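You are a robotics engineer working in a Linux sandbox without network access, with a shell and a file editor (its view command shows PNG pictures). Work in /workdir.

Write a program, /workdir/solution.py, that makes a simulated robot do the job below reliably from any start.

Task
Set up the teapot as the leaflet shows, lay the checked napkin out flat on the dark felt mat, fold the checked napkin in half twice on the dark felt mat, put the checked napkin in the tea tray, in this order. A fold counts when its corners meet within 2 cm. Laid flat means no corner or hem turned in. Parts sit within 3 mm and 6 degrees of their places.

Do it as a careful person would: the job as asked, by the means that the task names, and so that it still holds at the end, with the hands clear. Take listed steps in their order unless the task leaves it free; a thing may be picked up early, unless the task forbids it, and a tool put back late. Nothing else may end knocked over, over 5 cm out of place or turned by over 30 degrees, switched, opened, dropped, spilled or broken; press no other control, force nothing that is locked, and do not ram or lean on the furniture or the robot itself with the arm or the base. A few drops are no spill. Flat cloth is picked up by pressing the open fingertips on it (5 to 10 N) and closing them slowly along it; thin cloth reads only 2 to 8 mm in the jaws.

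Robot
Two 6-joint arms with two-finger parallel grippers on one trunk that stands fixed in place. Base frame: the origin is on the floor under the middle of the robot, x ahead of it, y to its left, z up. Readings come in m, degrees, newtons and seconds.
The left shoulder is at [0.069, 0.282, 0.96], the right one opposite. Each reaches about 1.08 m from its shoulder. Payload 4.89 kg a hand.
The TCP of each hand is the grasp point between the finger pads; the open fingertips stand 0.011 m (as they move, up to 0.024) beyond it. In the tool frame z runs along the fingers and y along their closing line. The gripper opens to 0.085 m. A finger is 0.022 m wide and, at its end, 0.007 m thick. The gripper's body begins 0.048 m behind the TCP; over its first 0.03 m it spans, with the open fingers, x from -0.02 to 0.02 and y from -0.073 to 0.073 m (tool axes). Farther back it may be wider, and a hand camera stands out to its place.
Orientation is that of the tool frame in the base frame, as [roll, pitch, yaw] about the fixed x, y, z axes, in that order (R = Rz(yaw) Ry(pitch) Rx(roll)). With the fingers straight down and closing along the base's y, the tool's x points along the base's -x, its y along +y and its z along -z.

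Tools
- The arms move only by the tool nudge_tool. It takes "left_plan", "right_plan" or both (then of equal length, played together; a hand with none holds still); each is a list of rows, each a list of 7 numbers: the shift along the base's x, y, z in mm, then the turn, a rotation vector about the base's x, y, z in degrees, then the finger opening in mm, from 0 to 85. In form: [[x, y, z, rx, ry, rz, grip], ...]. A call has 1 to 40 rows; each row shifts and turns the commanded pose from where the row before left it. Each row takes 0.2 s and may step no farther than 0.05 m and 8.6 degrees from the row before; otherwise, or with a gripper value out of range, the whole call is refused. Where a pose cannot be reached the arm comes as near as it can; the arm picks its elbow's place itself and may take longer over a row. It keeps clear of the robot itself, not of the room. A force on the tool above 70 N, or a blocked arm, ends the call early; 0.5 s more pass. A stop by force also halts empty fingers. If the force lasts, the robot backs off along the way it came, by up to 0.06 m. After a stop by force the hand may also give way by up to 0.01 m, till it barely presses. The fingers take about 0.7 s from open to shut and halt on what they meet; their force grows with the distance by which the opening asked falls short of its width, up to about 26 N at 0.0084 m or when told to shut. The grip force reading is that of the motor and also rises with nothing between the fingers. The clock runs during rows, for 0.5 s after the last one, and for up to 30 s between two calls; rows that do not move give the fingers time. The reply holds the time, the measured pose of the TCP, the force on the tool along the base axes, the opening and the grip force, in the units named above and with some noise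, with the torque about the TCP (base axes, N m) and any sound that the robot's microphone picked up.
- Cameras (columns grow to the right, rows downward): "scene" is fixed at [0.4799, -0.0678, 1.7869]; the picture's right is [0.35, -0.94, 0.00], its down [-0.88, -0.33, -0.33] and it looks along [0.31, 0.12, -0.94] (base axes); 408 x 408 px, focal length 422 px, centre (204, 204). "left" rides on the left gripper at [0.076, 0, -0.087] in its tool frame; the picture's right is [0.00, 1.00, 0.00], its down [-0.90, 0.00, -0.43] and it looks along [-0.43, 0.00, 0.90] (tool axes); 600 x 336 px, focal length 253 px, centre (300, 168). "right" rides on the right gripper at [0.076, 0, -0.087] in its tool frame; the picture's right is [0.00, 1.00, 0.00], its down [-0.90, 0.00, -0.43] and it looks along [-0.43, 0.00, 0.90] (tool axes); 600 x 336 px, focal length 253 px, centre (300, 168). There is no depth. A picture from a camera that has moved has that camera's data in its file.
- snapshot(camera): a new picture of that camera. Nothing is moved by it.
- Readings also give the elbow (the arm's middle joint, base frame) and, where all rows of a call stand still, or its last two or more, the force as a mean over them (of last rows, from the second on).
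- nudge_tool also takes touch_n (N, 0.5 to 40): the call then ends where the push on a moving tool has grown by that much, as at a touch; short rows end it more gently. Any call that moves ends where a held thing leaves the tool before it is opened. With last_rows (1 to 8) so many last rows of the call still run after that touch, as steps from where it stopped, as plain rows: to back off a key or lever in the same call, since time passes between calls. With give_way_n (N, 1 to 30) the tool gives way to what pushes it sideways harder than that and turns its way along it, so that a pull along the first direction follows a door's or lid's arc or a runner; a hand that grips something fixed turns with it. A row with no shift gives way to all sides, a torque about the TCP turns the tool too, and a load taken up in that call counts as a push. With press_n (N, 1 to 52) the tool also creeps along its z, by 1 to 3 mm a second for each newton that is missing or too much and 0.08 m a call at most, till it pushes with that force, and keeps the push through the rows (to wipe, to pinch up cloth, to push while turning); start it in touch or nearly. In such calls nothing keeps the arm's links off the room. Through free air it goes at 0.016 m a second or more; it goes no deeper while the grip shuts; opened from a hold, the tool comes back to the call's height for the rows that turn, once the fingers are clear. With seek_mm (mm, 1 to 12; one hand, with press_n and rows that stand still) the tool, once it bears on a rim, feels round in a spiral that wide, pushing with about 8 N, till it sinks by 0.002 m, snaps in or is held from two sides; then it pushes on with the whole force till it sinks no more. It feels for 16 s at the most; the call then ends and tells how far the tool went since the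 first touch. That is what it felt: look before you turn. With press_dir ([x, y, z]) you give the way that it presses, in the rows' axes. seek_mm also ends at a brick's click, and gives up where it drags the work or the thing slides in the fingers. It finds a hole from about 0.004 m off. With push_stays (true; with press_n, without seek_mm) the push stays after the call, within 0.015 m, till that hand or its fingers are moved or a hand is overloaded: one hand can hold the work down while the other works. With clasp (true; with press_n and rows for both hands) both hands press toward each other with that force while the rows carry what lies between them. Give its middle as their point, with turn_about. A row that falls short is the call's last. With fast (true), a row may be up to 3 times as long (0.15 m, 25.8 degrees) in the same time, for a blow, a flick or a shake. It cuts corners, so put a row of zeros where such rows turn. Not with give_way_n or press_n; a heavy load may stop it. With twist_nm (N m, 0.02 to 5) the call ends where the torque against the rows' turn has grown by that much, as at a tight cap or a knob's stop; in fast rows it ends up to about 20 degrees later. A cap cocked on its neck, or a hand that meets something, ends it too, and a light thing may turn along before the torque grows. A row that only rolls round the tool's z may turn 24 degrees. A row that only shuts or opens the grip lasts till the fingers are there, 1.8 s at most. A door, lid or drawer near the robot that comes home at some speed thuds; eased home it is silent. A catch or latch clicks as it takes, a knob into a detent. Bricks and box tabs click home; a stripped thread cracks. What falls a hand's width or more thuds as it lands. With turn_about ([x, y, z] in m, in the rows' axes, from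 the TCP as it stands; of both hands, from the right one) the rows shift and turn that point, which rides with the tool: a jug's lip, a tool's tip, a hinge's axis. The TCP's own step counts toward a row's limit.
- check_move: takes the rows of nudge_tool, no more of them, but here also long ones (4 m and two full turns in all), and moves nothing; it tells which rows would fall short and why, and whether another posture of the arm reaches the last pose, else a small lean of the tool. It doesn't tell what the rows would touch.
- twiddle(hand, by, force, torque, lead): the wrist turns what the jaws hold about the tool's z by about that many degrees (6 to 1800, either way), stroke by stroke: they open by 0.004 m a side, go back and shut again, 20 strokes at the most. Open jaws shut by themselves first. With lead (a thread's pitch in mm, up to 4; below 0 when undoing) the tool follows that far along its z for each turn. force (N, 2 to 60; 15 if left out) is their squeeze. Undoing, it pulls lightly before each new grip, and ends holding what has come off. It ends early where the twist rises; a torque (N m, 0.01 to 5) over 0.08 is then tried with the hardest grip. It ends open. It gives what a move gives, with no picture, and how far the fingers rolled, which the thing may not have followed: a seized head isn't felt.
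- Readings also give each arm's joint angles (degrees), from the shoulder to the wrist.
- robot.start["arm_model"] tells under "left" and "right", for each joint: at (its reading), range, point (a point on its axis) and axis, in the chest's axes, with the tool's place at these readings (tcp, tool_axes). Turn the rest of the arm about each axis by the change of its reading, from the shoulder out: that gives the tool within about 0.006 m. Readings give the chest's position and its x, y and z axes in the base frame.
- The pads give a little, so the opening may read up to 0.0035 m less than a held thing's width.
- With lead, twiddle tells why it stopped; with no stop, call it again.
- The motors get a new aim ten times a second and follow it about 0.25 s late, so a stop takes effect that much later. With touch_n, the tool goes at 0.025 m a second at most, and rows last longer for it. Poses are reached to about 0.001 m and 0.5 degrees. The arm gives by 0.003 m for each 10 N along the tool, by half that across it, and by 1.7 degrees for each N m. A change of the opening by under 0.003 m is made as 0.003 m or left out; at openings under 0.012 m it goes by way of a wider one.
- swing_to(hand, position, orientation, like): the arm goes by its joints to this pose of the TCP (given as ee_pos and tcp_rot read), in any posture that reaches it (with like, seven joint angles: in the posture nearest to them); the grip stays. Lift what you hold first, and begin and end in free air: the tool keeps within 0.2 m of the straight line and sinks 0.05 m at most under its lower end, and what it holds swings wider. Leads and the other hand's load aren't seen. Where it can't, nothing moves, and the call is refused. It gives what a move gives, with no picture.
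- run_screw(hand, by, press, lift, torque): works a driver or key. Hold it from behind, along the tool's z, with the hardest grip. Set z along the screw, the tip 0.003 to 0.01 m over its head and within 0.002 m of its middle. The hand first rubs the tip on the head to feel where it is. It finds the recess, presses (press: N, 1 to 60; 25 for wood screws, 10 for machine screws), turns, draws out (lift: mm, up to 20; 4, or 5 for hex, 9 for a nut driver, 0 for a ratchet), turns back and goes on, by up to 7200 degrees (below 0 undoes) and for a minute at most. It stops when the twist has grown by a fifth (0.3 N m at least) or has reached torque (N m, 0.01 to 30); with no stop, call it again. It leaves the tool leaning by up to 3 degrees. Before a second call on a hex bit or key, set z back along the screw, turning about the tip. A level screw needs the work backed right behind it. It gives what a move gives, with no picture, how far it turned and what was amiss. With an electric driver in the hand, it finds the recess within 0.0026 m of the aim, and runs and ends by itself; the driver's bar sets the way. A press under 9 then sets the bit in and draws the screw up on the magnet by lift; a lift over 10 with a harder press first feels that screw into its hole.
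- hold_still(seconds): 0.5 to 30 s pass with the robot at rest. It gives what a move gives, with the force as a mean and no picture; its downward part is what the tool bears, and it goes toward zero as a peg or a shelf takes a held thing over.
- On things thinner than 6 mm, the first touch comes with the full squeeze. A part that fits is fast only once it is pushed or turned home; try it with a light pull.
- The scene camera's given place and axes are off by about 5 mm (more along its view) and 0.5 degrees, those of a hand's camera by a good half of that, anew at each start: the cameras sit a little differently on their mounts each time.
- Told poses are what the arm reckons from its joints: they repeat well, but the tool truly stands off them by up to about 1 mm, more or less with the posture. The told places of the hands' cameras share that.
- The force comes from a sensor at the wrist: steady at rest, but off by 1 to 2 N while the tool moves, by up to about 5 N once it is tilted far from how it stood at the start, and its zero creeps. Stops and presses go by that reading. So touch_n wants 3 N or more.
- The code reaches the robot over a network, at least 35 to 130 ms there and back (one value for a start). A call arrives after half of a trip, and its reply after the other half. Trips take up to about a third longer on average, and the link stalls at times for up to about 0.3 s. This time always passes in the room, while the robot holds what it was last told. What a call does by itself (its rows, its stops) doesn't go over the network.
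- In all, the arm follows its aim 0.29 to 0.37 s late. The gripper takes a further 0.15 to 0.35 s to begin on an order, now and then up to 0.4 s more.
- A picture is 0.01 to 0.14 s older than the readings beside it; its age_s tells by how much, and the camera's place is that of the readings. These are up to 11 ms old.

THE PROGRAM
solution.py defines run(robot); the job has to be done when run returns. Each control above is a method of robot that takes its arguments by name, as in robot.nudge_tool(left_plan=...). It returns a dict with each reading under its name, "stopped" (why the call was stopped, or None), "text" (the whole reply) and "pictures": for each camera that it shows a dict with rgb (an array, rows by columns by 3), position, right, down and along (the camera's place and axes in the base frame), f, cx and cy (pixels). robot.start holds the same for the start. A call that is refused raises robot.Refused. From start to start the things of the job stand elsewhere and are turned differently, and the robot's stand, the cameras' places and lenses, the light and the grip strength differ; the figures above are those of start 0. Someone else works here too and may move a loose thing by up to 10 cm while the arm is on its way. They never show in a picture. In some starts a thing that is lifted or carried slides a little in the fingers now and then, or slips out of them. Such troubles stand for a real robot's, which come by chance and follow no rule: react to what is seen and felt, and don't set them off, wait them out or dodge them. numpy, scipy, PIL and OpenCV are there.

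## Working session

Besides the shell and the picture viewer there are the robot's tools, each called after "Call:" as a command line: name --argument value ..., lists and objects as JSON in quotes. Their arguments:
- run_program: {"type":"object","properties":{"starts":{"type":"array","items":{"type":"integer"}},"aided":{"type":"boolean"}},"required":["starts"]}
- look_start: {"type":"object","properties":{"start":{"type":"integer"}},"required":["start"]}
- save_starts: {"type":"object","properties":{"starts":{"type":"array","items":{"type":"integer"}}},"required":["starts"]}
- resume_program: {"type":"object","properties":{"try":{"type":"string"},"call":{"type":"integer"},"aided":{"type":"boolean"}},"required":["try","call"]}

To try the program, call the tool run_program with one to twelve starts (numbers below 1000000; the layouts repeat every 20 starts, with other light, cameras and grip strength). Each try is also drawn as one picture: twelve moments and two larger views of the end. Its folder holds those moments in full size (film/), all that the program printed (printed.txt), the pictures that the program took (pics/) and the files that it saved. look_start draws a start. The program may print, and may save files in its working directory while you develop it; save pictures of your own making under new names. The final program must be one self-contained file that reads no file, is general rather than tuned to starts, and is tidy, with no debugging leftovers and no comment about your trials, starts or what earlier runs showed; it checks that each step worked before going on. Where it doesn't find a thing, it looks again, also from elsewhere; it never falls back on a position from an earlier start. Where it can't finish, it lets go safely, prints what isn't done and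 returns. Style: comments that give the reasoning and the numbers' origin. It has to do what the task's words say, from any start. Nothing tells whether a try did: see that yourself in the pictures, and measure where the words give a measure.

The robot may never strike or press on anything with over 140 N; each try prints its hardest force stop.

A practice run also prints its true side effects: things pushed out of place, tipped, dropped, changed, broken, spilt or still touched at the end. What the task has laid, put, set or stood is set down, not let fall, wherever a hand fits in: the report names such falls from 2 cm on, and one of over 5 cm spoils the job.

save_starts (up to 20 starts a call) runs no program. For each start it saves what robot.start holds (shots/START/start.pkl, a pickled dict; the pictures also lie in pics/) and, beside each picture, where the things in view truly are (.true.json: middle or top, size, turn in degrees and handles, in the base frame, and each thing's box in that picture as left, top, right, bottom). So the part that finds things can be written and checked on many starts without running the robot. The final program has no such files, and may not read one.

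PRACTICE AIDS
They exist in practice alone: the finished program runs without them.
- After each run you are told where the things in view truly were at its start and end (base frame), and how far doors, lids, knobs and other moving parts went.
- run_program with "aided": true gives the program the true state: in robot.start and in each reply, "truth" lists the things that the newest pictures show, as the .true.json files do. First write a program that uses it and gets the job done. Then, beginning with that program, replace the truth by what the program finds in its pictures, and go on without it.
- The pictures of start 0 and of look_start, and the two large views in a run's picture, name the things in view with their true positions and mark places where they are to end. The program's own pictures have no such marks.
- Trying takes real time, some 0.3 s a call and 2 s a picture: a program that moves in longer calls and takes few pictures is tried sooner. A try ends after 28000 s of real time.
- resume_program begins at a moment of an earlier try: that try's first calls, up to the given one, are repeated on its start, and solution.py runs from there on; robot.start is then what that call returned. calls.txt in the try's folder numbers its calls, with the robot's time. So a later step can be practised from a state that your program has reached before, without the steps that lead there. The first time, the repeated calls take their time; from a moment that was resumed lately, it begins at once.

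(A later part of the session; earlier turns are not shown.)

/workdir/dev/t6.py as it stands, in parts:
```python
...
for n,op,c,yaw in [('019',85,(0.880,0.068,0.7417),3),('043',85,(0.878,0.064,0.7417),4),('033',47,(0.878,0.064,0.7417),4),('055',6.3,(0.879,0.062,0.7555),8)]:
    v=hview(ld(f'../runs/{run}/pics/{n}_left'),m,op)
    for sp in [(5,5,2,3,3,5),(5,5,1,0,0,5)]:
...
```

```bash
cd /workdir/dev; python f3.py 075 | cut -c1-140; ls -d ../runs/0[4-6]* | tr '\n' ' ' | sed 's#../runs/##g'; echo; for r in ../runs/0{5[0-9],6[0-8]}_*; do n=$(grep -n "^def run" $r/solution.py | tail -1 | cut -d: -f1); echo "$r $(tail -n +$n $r/solution.py | wc -l) $(tail -1 $r/calls.txt)"; done 2>/dev/null | awk '{print $1,$2,$3,$4}' | sed 's#../runs/##' | tr '\n' ';'
```

```text
075/40#18  D 19 nearLow nearTop farLow farTop [1. 9. 0.] [-4. -5.  0.] [2. 6. 0.] [ 1. -9.  6.]  pre [ 6. -3.  0.] [-1. -2.  8.]
075/40#86  D 27 nearLow nearTop farLow farTop [ 2. 11.  3.] [ -5. -12.   2.] [ 6. 10.  2.] [-3. -8. 20.]  pre [ 6. -1.  6.] [-9. -5. 14.]
075/43#20  D 13 nearLow nearTop farLow farTop [3. 3. 0.] [-5.  3.  0.] [4. 1. 1.] [-3. -7.  6.]  pre [ 6. -1.  1.] [ 0. -2.  4.]
075/43#82  D 13 nearLow nearTop farLow farTop [5. 5. 0.] [-5.  0.  0.] [-3. -1.  7.] [ 3. -4.  9.]  pre [ 7. -4.  4.] [ 1. -0. -1.]
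075/46#41  D 10 nearLow nearTop farLow farTop [3. 4. 0.] [-3. -0.  0.] [ 4. -1.  3.] [-3. -2.  5.]  pre [ 3. -3.  3.] [-5. -4.  2.]
075/46#71  D 19 nearLow nearTop farLow farTop [4. 5. 4.] [-6.  8.  2.] [ 2. -6.  6.] [ 0. -7. 11.]  pre [10.  3.  2.] [ 4. -6.  9.]
075/48#18  D 16 nearLow nearTop farLow farTop [5. 3. 1.] [-6.  0.  0.] [ 6. -6.  1.] [-4.  2. 10.]  pre [ 6. -5.  1.] [ 4. -3. 10.]
075/48#63  D 24 nearLow nearTop farLow farTop [-5.  4.  0.] [5. 6. 4.] [ 4. -2.  8.] [-4. -7. 21.]  pre [-11.  -1. -10.] [ 1. -3.  9.]
075/48#93  D 21 nearLow nearTop farLow farTop [2. 5. 1.] [-6.  7.  5.] [ 6. -2. 13.] [ -0. -10.  15.]  pre [-0. -3.  0.] [-7. -1.  1.]
075/50#20  D 20 nearLow nearTop farLow farTop [3. 8. 1.] [-5.  5.  0.] [ 5. -2.  1.] [ -2. -10.   9.]  pre [ 5. -1.  1.] [ 5. -3.  9.]
075/50#67  D 12 nearLow nearTop farLow farTop [4. 1. 0.] [-4.  3.  1.] [-4. -5.  4.] [4. 0. 1.]  pre [-1. -6.  0.] [ 7.  9. -1.]
075/51#18  D 18 nearLow nearTop farLow farTop [3. 7. 0.] [-5.  5.  0.] [  3. -11.   1.] [-2. -2.  9.]  pre [ 7. -2.  6.] [ 2. -1.  9.]
075/51#47  D 17 nearLow nearTop farLow farTop [ 5. -0.  0.] [-6.  2.  0.] [ 4. -0.  1.] [-4. -0. 15.]  pre [7. 2. 0.] [ 7. -2.  8.]
075/53#18  D 11 nearLow nearTop farLow farTop [0. 4. 0.] [-6. -1.  0.] [ 6. -2.  0.] [-0. -2.  5.]  pre [ 4. -2.  1.] [-2. -4.  1.]
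075/54#20  D 12 nearLow nearTop farLow farTop [2. 4. 1.] [-3.  4.  0.] [ 4. -6.  1.] [-2. -2.  8.]  pre [ 6. -1.  5.] [0. 0. 6.]
075/54#51  D 11 nearLow nearTop farLow farTop [-2. -1.  0.] [1. 2. 2.] [ 4. -2.  2.] [-4.  0. 10.]  pre [-8. -1. -6.] [-3. -2.  7.]
075/55#20  D 20 nearLow nearTop farLow farTop [4. 8. 2.] [-5.  7.  0.] [  4. -11.   0.] [-3. -5.  3.]  pre [ 9. -5. 15.] [-0. -1.  1.]
075/55#44  D 19 nearLow nearTop farLow farTop [-6.  2.  0.] [5. 7. 0.] [ 3. -4.  1.] [-2. -4. 14.]  pre [-9. -1. -3.] [ 2. -5. 12.]
075/64#23  D 24 nearLow nearTop farLow farTop [ 2. 12.  2.] [-4.  5.  0.] [ 0. -5.  3.] [  2. -12.   2.]  pre [16. -6. 10.] [ 1.  1. -1.]
075/64#82  D 13 nearLow nearTop farLow farTop [ 3. -1.  3.] [-5.  4.  0.] [ 5. -0.  4.] [-3. -2. 11.]  pre [-8. -4.  3.] [-5. -3.  3.]
[[ 1.9  4.6  0.9]
 [-3.6  2.4  0.8]
 [ 3.2 -2.5  3. ]
 [-1.5 -4.6  9.5]]
[[3.  3.6 1.2]
 [3.3 4.6 1.4]
 [2.7 4.7 3.2]
 [2.3 4.  5.3]]
040_start1 041_start1 042_start1 043_start1 044_start1 045_start1 046_start1 047_start1 048_start1 049_start1 050_start1 051_start1 052_start1 053_start1 054_start1 055_start1 056_start1 057_start1 058_start1 059_start1 060_start1 061_start1 062_start1 063_start1 064_start1 065_start0 065_start10 065_start11 065_start13 065_start14 065_start15 065_start2 065_start3 065_start4 065_start5 065_start7 065_start8 066_start8 067_start0 068_start0 069_start0 069_start10 069_start11 069_start14 069_start16 069_start17 069_start18 069_start19 069_start3 069_start5 069_start7 069_start8 
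050_start1 19 364 626.5;051_start1 26 372 635.9;052_start1 28 370 635.2;053_start1 28 364 634.8;054_start1 14 376 652.7;055_start1 39 369 638.6;056_start1 41 371 640.9;057_start1 35 366 637.5;058_start1 35 348 613.1;059_start1 35 366 632.8;060_start1 31 353 618.1;061_start1 28 373 648.5;062_start1 8 348 612.2;063_start1 8 351 615.1;064_start1 7 392 670.6;065_start0 15 584 1111.3;065_start10 15 686 1255.8;065_start11 15 641 1252.0;065_start13 15 362 632.0;065_start14 15 632 1252.6;065_start15 15 619 1157.3;065_start2 15 374 665.9;065_start3 15 641 1254.0;065_start4 15 402 692.8;065_start5 15 600 1156.5;065_start7 15 55 102.1;065_start8 15 690 869.6;066_start8 15 76 129.1;067_start0 21 300 532.2;068_start0 11 329 589.8;
```

```bash
cd /workdir/dev; wc -l p*.py; cat p1_core.py
```

```text
   496 p1_core.py
   232 p2_things.py
   204 p3_table.py
   345 p4_tea.py
   182 p5_sheet.py
   613 p6_napkin.py
  2072 total
import itertools

import cv2
import numpy as np
from scipy import ndimage
from scipy.interpolate import CubicSpline
from scipy.spatial.transform import Rotation

MM = 0.001
UP = np.array([0.0, 0.0, 1.0])
ROW_S = 0.2                  # duration of one row of nudge_tool
OPEN = 85.0                  # widest opening, mm
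TABLE = 0.74                 # a standard table's height; a first guess that the hands' cameras refine


class Stuck(Exception):
    """A step that could not be done; the message says which."""


# ---------------------------------------------------------------- geometry

def unit(v):
    v = np.asarray(v, float)
    return v / (np.linalg.norm(v, axis=-1, keepdims=True) + 1e-12)


def wrap(degrees, period=360.0):
    return (degrees + period / 2) % period - period / 2


def ramp(value, none, full):
    return np.clip((value - none) / (full - none), 0, 1)


def heading(v):
    return np.degrees(np.arctan2(v[1], v[0]))


def toward(degrees):
    return np.array([np.cos(np.radians(degrees)), np.sin(np.radians(degrees)), 0.0])


def at(xy, z):
    return np.array([xy[0], xy[1], z], float)


def apart(a, b):
    """Distance as seen from above."""
    return float(np.hypot(a[0] - b[0], a[1] - b[1]))


def turned(degrees):
    return Rotation.from_rotvec(np.asarray(degrees, float), degrees=True).as_matrix()


def turn_of(R):
    return Rotation.from_matrix(R).as_rotvec(degrees=True)


class Pose:
    """A rigid frame: origin p and axes R (columns)."""

    def __init__(self, p, R=None):
        self.p = np.array(p, float)
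        self.R = np.eye(3) if R is None else R

    def __matmul__(self, other):
        return Pose(self.out(other.p), self.R @ other.R)

    def inverse(self):
        return Pose(-self.p @ self.R, self.R.T)

    def out(self, points):
        return np.asarray(points) @ self.R.T + self.p

    def into(self, points):
        return (np.asarray(points) - self.p) @ self.R

    def moved(self, shift):
        return Pose(self.p + shift, self.R)

    def raised(self, height):
        return self.moved(height * UP)

    @property
    def yaw(self):
        return heading(self.R[:, 0])

    @property
    def tilt(self):
        return np.degrees(np.arccos(np.clip(self.R[2, 2], -1, 1)))


def shifts_within(*limits, step=1.0):
    """A grid of shifts up to these limits along x, y and z (mm), the smallest first."""
    grid = np.array(list(itertools.product(*(np.arange(-limit, limit + step / 2, step) for limit in limits))))
    return grid[np.argsort(np.linalg.norm(grid, axis=1))] * MM


def upright(p, yaw=0.0):
    return Pose(p, turned(yaw * UP))


FINGERS_DOWN = np.diag([-1.0, 1.0, -1.0])


def tool(p, yaw=0.0, lean=0.0, side=0.0):
    """Tool pose whose camera faces `yaw` and whose fingertips swing `lean` degrees that way.

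    Leaning keeps the pads upright; `side` swings the fingertips to the left of `yaw`.
    """
    return Pose(p, turned(yaw * UP) @ turned([0, -lean, 0]) @ turned([side, 0, 0]) @ FINGERS_DOWN)


def yaw_and_swing(pose):
    """Splits a tool's orientation into a roll about the vertical and a swing away from it."""
    x, y, z, w = Rotation.from_matrix(pose.R @ FINGERS_DOWN).as_quat()
    yaw = wrap(2 * np.degrees(np.arctan2(z, w)))
    return yaw, turn_of(pose.R @ FINGERS_DOWN @ turned(-yaw * UP))


def between(a, b, shares):
    """Tool poses from a to b. The roll never passes 180 degrees, where the wrist has its stop."""
    (yaw_a, swing_a), (yaw_b, swing_b) = yaw_and_swing(a), yaw_and_swing(b)
    return [Pose(a.p + s * (b.p - a.p), turned(swing_a + s * (swing_b - swing_a))
                 @ turned((yaw_a + s * (yaw_b - yaw_a)) * UP) @ FINGERS_DOWN) for s in shares]


def swept_angle(a, b):
    (yaw_a, swing_a), (yaw_b, swing_b) = yaw_and_swing(a), yaw_and_swing(b)
    return np.hypot(yaw_b - yaw_a, np.linalg.norm(swing_b - swing_a))


def tip_reach(opening):
    """How far the fingertips stand beyond the TCP: they ride on 57 mm parallel links,
    which gives the stated 11 mm when open and 24 mm when nearly shut."""
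    sideways = 37.6 - (OPEN - opening) / 2
    return min(np.sqrt(57.15 ** 2 - sideways ** 2) - 32.5, 24.0) * MM


def tips_at(point, opening, yaw=0.0, lean=0.0, side=0.0):
    """Tool pose that has the middle between the fingertips at `point`."""
    pose = tool(point, yaw, lean, side)
    return pose.moved(-tip_reach(opening) * pose.R[:, 2])


# The gripper as boxes in the tool frame: (half x, inner y, outer y, from, to), in mm, with y
# counted from the pad's face and the last two from the fingertip back. Measured in the hand
# camera's pictures: pad, its backing, inner link, outer link.
FINGER_BOXES = np.array([(11, 0, 7, 0, 38), (8, 0, 13, 8, 40), (20, -4, 16, 36, 70), (18, 0, 33, 42, 75)]) * MM
BODY_BOXES = np.array([((-20, -40, -80), (20, 40, -48)),        # knuckles, as stated
                       ((-42, -45, -200), (42, 45, -78)),       # housing and wrist
                       ((55, -24, -125), (105, 24, -72))]) * MM  # camera, with a margin


def gripper_boxes(opening):
    half, tip = opening * MM / 2, tip_reach(opening)
    boxes = []
    for x, inner, outer, start, end in FINGER_BOXES:
        boxes.append([(-x, half + inner, tip - end), (x, half + outer, tip - start)])
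        boxes.append([(-x, -half - outer, tip - end), (x, -half - inner, tip - start)])
    return np.concatenate([boxes, BODY_BOXES])


def gripper_points(opening):
    """Points all over the gripper, for clearance checks."""
    grid = np.array(list(itertools.product((0, 0.5, 1), repeat=3)))
    return np.concatenate([low + grid * (high - low) for low, high in gripper_boxes(opening)])


# ---------------------------------------------------------------- pictures

# The hand camera in the tool frame; columns: right, down, along.
CAMERA = Pose([0.07645, 0.0, -0.087], np.array([[0, 1, 0], [-0.90259, 0, -0.4305], [-0.4305, 0, 0.90259]]).T)


def told_pose(picture):
    u, _, vt = np.linalg.svd(np.array([picture["right"], picture["down"], picture["along"]], float).T)
    return Pose(picture["position"], u @ vt)


class View:
    """A picture with the pose of its camera and, for a hand's camera, of the gripper in it."""

    def __init__(self, picture, camera, gripper=None, opening=OPEN, cast=(0.0, 0.0)):
        self.rgb, self.cast = np.asarray(picture["rgb"]), cast
        self.smooth = cv2.GaussianBlur(self.rgb.astype(np.float32), (0, 0), 0.7)
        self.camera, self.gripper, self.opening = camera, gripper, opening
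        self.f = picture["f"]
        self.centre = np.array([picture["cx"], picture["cy"]]) - 0.5
        self.size = np.array(self.rgb.shape[1::-1])
        self.cache = {}

    def pixel(self, points):
        q = self.camera.into(points)
        return q[..., :2] / np.maximum(q[..., 2:], 1e-3) * self.f + self.centre

    def ray(self, pixels):
        flat = (np.asarray(pixels, float) - self.centre) / self.f
        return unit(np.concatenate([flat, np.ones_like(flat[..., :1])], -1) @ self.camera.R.T)

    def on_level(self, pixels, z):
        ray = self.ray(pixels)
        return self.camera.p + ray * (z - self.camera.p[2]) / np.minimum(ray[..., 2:], -1e-3)

    def sample(self, image, pixels):
        """Values of `image` between its pixels; `pixels` has the shape (m, n, 2)."""
        pixels = np.clip(pixels, -9, 9999).astype(np.float32)
        return np.concatenate([cv2.remap(image, part[..., 0], part[..., 1], cv2.INTER_LINEAR,
                                         borderMode=cv2.BORDER_REPLICATE)
                               for part in np.split(pixels, range(30000, len(pixels), 30000))])

    def tint(self):
        """Per pixel log(red / green) and log(blue / green), less the camera's colour cast."""
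        log = np.log(self.smooth + 4)
        return log[..., 0] - log[..., 1] - self.cast[0], log[..., 2] - log[..., 1] - self.cast[1]

    def hidden(self):
        """The pixels that the hand's own fingers cover, and the picture's border."""
        if "hidden" not in self.cache:
            mask = np.pad(np.zeros(self.size[::-1] - 2, np.uint8), 1, constant_values=1)
            if self.gripper is not None:
                for box in gripper_boxes(self.opening)[:-2]:
                    corners = self.pixel(self.gripper.out(list(itertools.product(*box.T))))
                    cv2.fillConvexPoly(mask, cv2.convexHull(corners.round().astype(np.int32)), 1)
            self.cache["hidden"] = mask > 0
        return self.cache["hidden"]

    def colour(self, name):
        """0 to 1 per pixel: how well it fits the named colour; 0.5 where the fingers are.

        Tints against the felt's grey: glaze (-0.36, 0.18), amber glass (0.3, -0.45),
        tray (0.21, -0.35), table (-0.15, -0.2), wax (0.05, -0.1).
        """
        if name not in self.cache:
            red, blue = self.tint()
            light = self.smooth.mean(2)
            if name == "blue":
                fit = ramp(blue - red, 0.12, 0.25)
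            elif name == "warm":
                fit = ramp(red - blue, 0.25, 0.4)
            elif name == "green":
                fit = ramp(np.minimum(-red, -blue), 0.04, 0.1)
            elif name == "grey":
                fit = ramp(np.hypot(red, blue), 0.22, 0.13)
            elif name == "felt":  # lenient, as it is asked before the cast is known
                fit = ramp(light, 120, 95) * ramp(blue - red, 0.52, 0.4) * ramp(blue, -0.12, -0.07)
            elif name == "white":
                fit = ramp(self.smooth.min(2), 135, 175) * ramp(np.hypot(red, blue), 0.32, 0.22)
            else:  # "line": lighter than both its sides and under 12 mm wide
                width = int(self.f * 6 * MM / (self.camera.p[2] - TABLE)) * 2 + 3
                ground = cv2.morphologyEx(light, cv2.MORPH_OPEN, np.ones((width, width)))
                fit = ramp(light / (ground + 1), 1.08, 1.3) * ramp(np.abs(red - blue), 0.25, 0.15)
            self.cache[name] = np.where(self.hidden(), 0.5, fit).astype(np.float32)
        return self.cache[name]

    def shows(self, points):
        """Which points lie in the picture and not behind the hand's own fingers."""
        pixels = self.pixel(points)
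        shown = np.all((pixels > 2) & (pixels < self.size - 3), axis=-1)
        if self.gripper is not None:
            eye = self.gripper.into(self.camera.p)
            way = self.gripper.into(points) - eye + 1e-9
            for low, high in gripper_boxes(self.opening)[:-2]:
                a, b = (low - 0.7 * MM - eye) / way, (high + 0.7 * MM - eye) / way
                enters, leaves = np.minimum(a, b).max(-1), np.maximum(a, b).min(-1)
                shown &= (enters > leaves) | (enters > 1)
        return shown

    def normals(self, points, tangents):
        pixels = self.pixel(points)
        along = unit(self.pixel(points + 0.1 * MM * tangents) - pixels)
        return pixels, np.stack([-along[..., 1], along[..., 0]], -1)

    def edges_near(self, points, tangents, reach):
        """For each model edge point the colour edge nearest across it, within `reach` pixels."""
        pixels, normals = self.normals(points, tangents)
        along = normals[:, ::-1] * [1, -1]
        steps = np.arange(-reach - 1, reach + 1.01, 0.5)
        line = pixels[:, None] + steps[:, None] * normals[:, None]
        colours = sum(self.sample(self.smooth, line + s * along[:, None]) for s in (-1.5, 0, 1.5)) / 3
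        slope = np.linalg.norm(colours[:, 2:] - colours[:, :-2], axis=2)
        inner, steps = slope[:, 1:-1], steps[2:-2]
        peaks = inner * (inner >= slope[:, 2:]) * (inner >= slope[:, :-2])
        # The root keeps a strong edge nearby from drowning a weaker one in the right place.
        best = (np.sqrt(peaks) * np.exp(-0.5 * (steps / reach) ** 2)).argmax(1)
        rows = np.arange(len(best))
        a, b, c = (slope[rows, best + k] for k in range(3))
        offset = steps[best] + np.clip(0.25 * (a - c) / np.minimum(a - 2 * b + c, -1e-6), -0.5, 0.5)
        return pixels + offset[:, None] * normals, normals, peaks[rows, best] > 5.0  # grain stays under 5

    def edge_strength(self, pixels, normals, blur):
        """0 to 1: how clearly an edge runs across `normals` at `pixels`, give or take `blur` pixels."""
        if blur not in self.cache:
            gx, gy = (cv2.Sobel(self.smooth, cv2.CV_32F, *d, scale=1 / 8) for d in ((1, 0), (0, 1)))
            tensor = np.dstack([(gx * gx).sum(2), 2 * (gx * gy).sum(2), (gy * gy).sum(2)])
            tensor /= tensor[..., :1] + tensor[..., 2:] + 10.0 ** 2  # 10 levels a pixel count half
            self.cache[blur] = cv2.GaussianBlur(tensor, (0, 0), blur)
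        tensor = self.sample(self.cache[blur], pixels)
        nx, ny = normals[..., 0], normals[..., 1]
        lead = (tensor[..., 0] - tensor[..., 2]) * (nx * nx - ny * ny) + 2 * tensor[..., 1] * nx * ny
        return np.maximum(lead, 0)


def segments(ends, count):
    """Points and tangents spread over straight edges given by their ends."""
    a, b = ends[:, None, 0], ends[:, None, 1]
    points = a + (np.arange(count)[:, None] + 0.5) / count * (b - a)
    return points.reshape(-1, 3), np.repeat(unit(b - a)[:, 0], count, axis=0)


def fit_pose(view, outline, pose, spread, reaches):
    """Moves a model until its edges lie on the picture's.

    outline(pose) gives the visible edge points and tangents in the model's frame. `spread`
    says how far the pose may be off (3 shifts in mm, 3 turns in degrees; 0 pins it).
    Returns the pose and the share of the edge that was found within a pixel.
    """
    spread = np.asarray(spread, float) * [MM, MM, MM, 1, 1, 1]
    free = np.flatnonzero(spread)

    def posed(x):
        change = np.zeros(6)
        change[free] = x * spread[free]
        return Pose(pose.p + change[:3], turned(change[3:]) @ pose.R)

    x, share = np.zeros(len(free)), 0.0
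    for reach in reaches:
        now = posed(x)
        points, tangents = outline(now)
        if len(points) < 12:
            return now, 0.0
        edges, normals, found = view.edges_near(now.out(points), tangents @ now.R.T, reach)

        def gaps(x):
            return ((view.pixel(posed(x).out(points)) - edges) * normals).sum(1)

        gap = gaps(x)
        slope = np.stack([(gaps(x + 0.01 * e) - gap) / 0.01 for e in np.eye(len(x))], 1)
        step = np.zeros(len(x))
        for _ in range(6):
            # Neighbouring points err alike, so each counts as if it were 1.5 pixels off.
            weight = found / (1 + ((gap + slope @ step) / (reach / 3)) ** 2) / 1.5 ** 2
            step = -np.linalg.solve(slope.T @ (slope * weight[:, None]) + np.eye(len(x)), slope.T @ (weight * gap) + x)
        x = x + step
        share = np.mean(found & (np.abs(gap + slope @ step) < 1.0))
    return posed(x), share


# Edges of the open right-hand finger in the tool frame (mm), measured with a camera that
# had been calibrated from many viewpoints. The other finger is their mirror image.
FINGER_EDGES = np.array([
    [(11.5, 48.9, -25), (11.5, 48.9, 3)], [(11.3, 44.0, -25), (11.3, 44.0, 3)],
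    [(-10.8, 42.65, -25), (-10.8, 42.65, 5)], [(5, 42.2, 9.5), (-6, 42.2, 9.5)],
    [(11, 48.2, -26.7), (11, 44.6, -26.7)], [(11.2, 48.0, 7.2), (11.2, 44.0, 7.2)],
    [(17.5, 66.7, -54), (17.5, 67.9, -44.6)], [(6.4, 66.1, -32.4), (6.4, 61, -30.6)],
    [(7.9, 55.4, -22), (7.9, 55.4, -12)]]) * MM


def camera_on_tool(pictures):
    """Where a hand's camera truly sits, from the open fingers in its pictures.

    The told mount is some 3 mm off, and the parts fit with 1 mm to spare. The mean of
    several pictures keeps the fingers sharp and washes the background out.
    """
    mean = dict(pictures[0], rgb=np.mean([p["rgb"] for p in pictures], axis=0))
    view = View(mean, Pose(np.zeros(3)))
    points, tangents = segments(np.concatenate([FINGER_EDGES, FINGER_EDGES * [1, -1, 1]]), 10)
    told = CAMERA.inverse()
    shifts = shifts_within(8, 8, 13.6, step=0.8)
    pixels, normals = view.normals(told.out(points) + shifts[:, None], tangents @ told.R.T)
    rough = told.moved(shifts[view.edge_strength(pixels, normals, 1.0).mean(1).argmax()])
    pose, share = fit_pose(view, lambda _: (points, tangents), rough, (3, 3, 3, 0.4, 0.4, 0.4), (2.5, 2, 1.5, 1.5))
    return pose.inverse(), share


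# ---------------------------------------------------------------- the arms

class Hand:
    """One arm: its readings, what it can reach, its moves and its camera."""

    def __init__(self, rig, name):
        self.rig, self.name = rig, name
        self.side = 1 if name == "left" else -1
        self.grip = OPEN
        self.mount, self.cast = CAMERA, (0.0, 0.0)
        start = rig.reading
        # The camera's told place and the tool's differ by a steady fraction of a millimetre.
        # Everything is measured through the camera, so its version is the one to go by.
        self.bias = (told_pose(start["pictures"][name]) @ CAMERA.inverse()).p - start[name + "_ee_pos"]
        model = start["arm_model"][name]
        point, axis = np.array(model["point"]), np.array(model["axis"])

        def span(a, b):
            return np.linalg.norm(np.cross(point[b] - point[a], axis[1]))

        self.base = point[0] + start["chest position"]
        self.upper, self.fore, self.wrist = span(1, 3), span(3, 4), abs((point[6] - point[5]) @ axis[5])
        self.inset = abs((point[5] - point[0]) @ axis[1])
        self.length = abs((model["tcp"] - point[5]) @ axis[6])

    @property
    def pose(self):
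        reading = self.rig.reading
        return Pose(reading[self.name + "_ee_pos"] + self.bias,
                    Rotation.from_euler("xyz", reading[self.name + "_tcp_rot"], degrees=True).as_matrix())

    @property
    def opening(self):
        return self.rig.reading[self.name + "_grip_width"] / MM

    @property
    def force(self):
        return np.array(self.rig.reading[self.name + "_contact_force"])

    def slack(self, pose):
        """By how much the arm could stretch further at this pose; below 0 it is out of reach."""
        fingers = pose.R[:, 2]
        wrist = pose.p - self.length * fingers - self.base
        azimuth = heading(wrist) + self.side * np.degrees(np.arcsin(self.inset / max(apart(wrist, (0, 0)), 0.2)))
        across = toward(azimuth + 90)
        stretch = np.linalg.norm(wrist - (wrist @ across) * across - self.wrist * unit(np.cross(fingers, across)))
        if abs(yaw_and_swing(pose)[0] - azimuth) > 160:  # the last joint stops at 175 degrees
            return -1.0
        return self.upper + self.fore - stretch

    def reaches(self, *poses, spare=4 * MM):
        return all(self.slack(pose) > spare for pose in poses)

    def go(self, *poses, **how):
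        return self.rig.go({self: poses}, **how)

    def settle(self, pose, within=0.3 * MM):
        """A move ends up to 1 mm off; short moves after it take that out."""
        for _ in range(3):
            if np.linalg.norm(self.pose.p - pose.p) < within and swept_angle(self.pose, pose) < 0.3:
                break
            self.go(pose, speed=0.02, rest=1)

        self.rig.set_grips({self: opening})

    def picture(self):
        return self.rig.robot.snapshot(camera=self.name)["pictures"][self.name]

    def view(self, picture=None):
        picture = picture or self.picture()
        gripper = told_pose(picture) @ CAMERA.inverse()
        return View(picture, gripper @ self.mount, gripper, self.opening, self.cast)


def reachable(hand, poses):
    """The first of the poses that the hand reaches with 15 mm to spare, else the nearest."""
    return max(poses, key=lambda pose: min(hand.slack(pose), 15 * MM))


class Rig:
    """The robot: turns lists of tool poses into rows and keeps the newest readings."""

    def __init__(self, robot):
        self.robot, self.reading, self.cast = robot, robot.start, (0.0, 0.0)
        self.left, self.right = self.hands = Hand(self, "left"), Hand(self, "right")

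    def nudge(self, plans, **options):
        """Plays rows, 40 to a call. Returns why the robot stopped early, or None."""
        for first in range(0, len(next(iter(plans.values()))), 40):
            rows = {hand.name + "_plan": np.asarray(plan, float)[first:first + 40].tolist()
                    for hand, plan in plans.items()}
            self.reading = self.robot.nudge_tool(**rows, **options)
            if self.reading["stopped"]:
                return self.reading["stopped"]
        return None

    def go(self, paths, speed=0.2, spin=35.0, rest=0, **options):
        """Takes each hand through its poses, all in step. speed: m/s, spin: degrees/s."""
        paths = {hand: [hand.pose, *poses] for hand, poses in paths.items()}
        seconds = np.max([[max(np.linalg.norm(b.p - a.p) / speed, swept_angle(a, b) / spin)
                           for a, b in zip(poses, poses[1:])] for poses in paths.values()], axis=0)
        clock = np.r_[0, np.cumsum(seconds + 1e-6)]
        ticks = np.interp(np.linspace(0, clock[-1], int(np.ceil(clock[-1] / ROW_S)) + 1), clock, range(len(clock)))
        plans = {}
        for hand, poses in paths.items():
            legs = np.minimum(ticks.astype(int), len(poses) - 2)
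            stops = [between(poses[leg], poses[leg + 1], [tick - leg])[0] for leg, tick in zip(legs, ticks)]
            plans[hand] = [[*(b.p - a.p) / MM, *turn_of(b.R @ a.R.T), hand.grip] for a, b in zip(stops, stops[1:])]
            plans[hand] += [[0] * 6 + [hand.grip]] * rest
        return self.nudge(plans, **options)

    def set_grips(self, openings):
        for hand, opening in openings.items():
            hand.grip = float(np.clip(opening, 0, OPEN))
        return self.nudge({hand: [[0] * 6 + [hand.grip]] * 2 for hand in openings})

    def scene(self):
        picture = self.robot.snapshot(camera="scene")["pictures"]["scene"]
        return View(picture, told_pose(picture), cast=self.cast)
```

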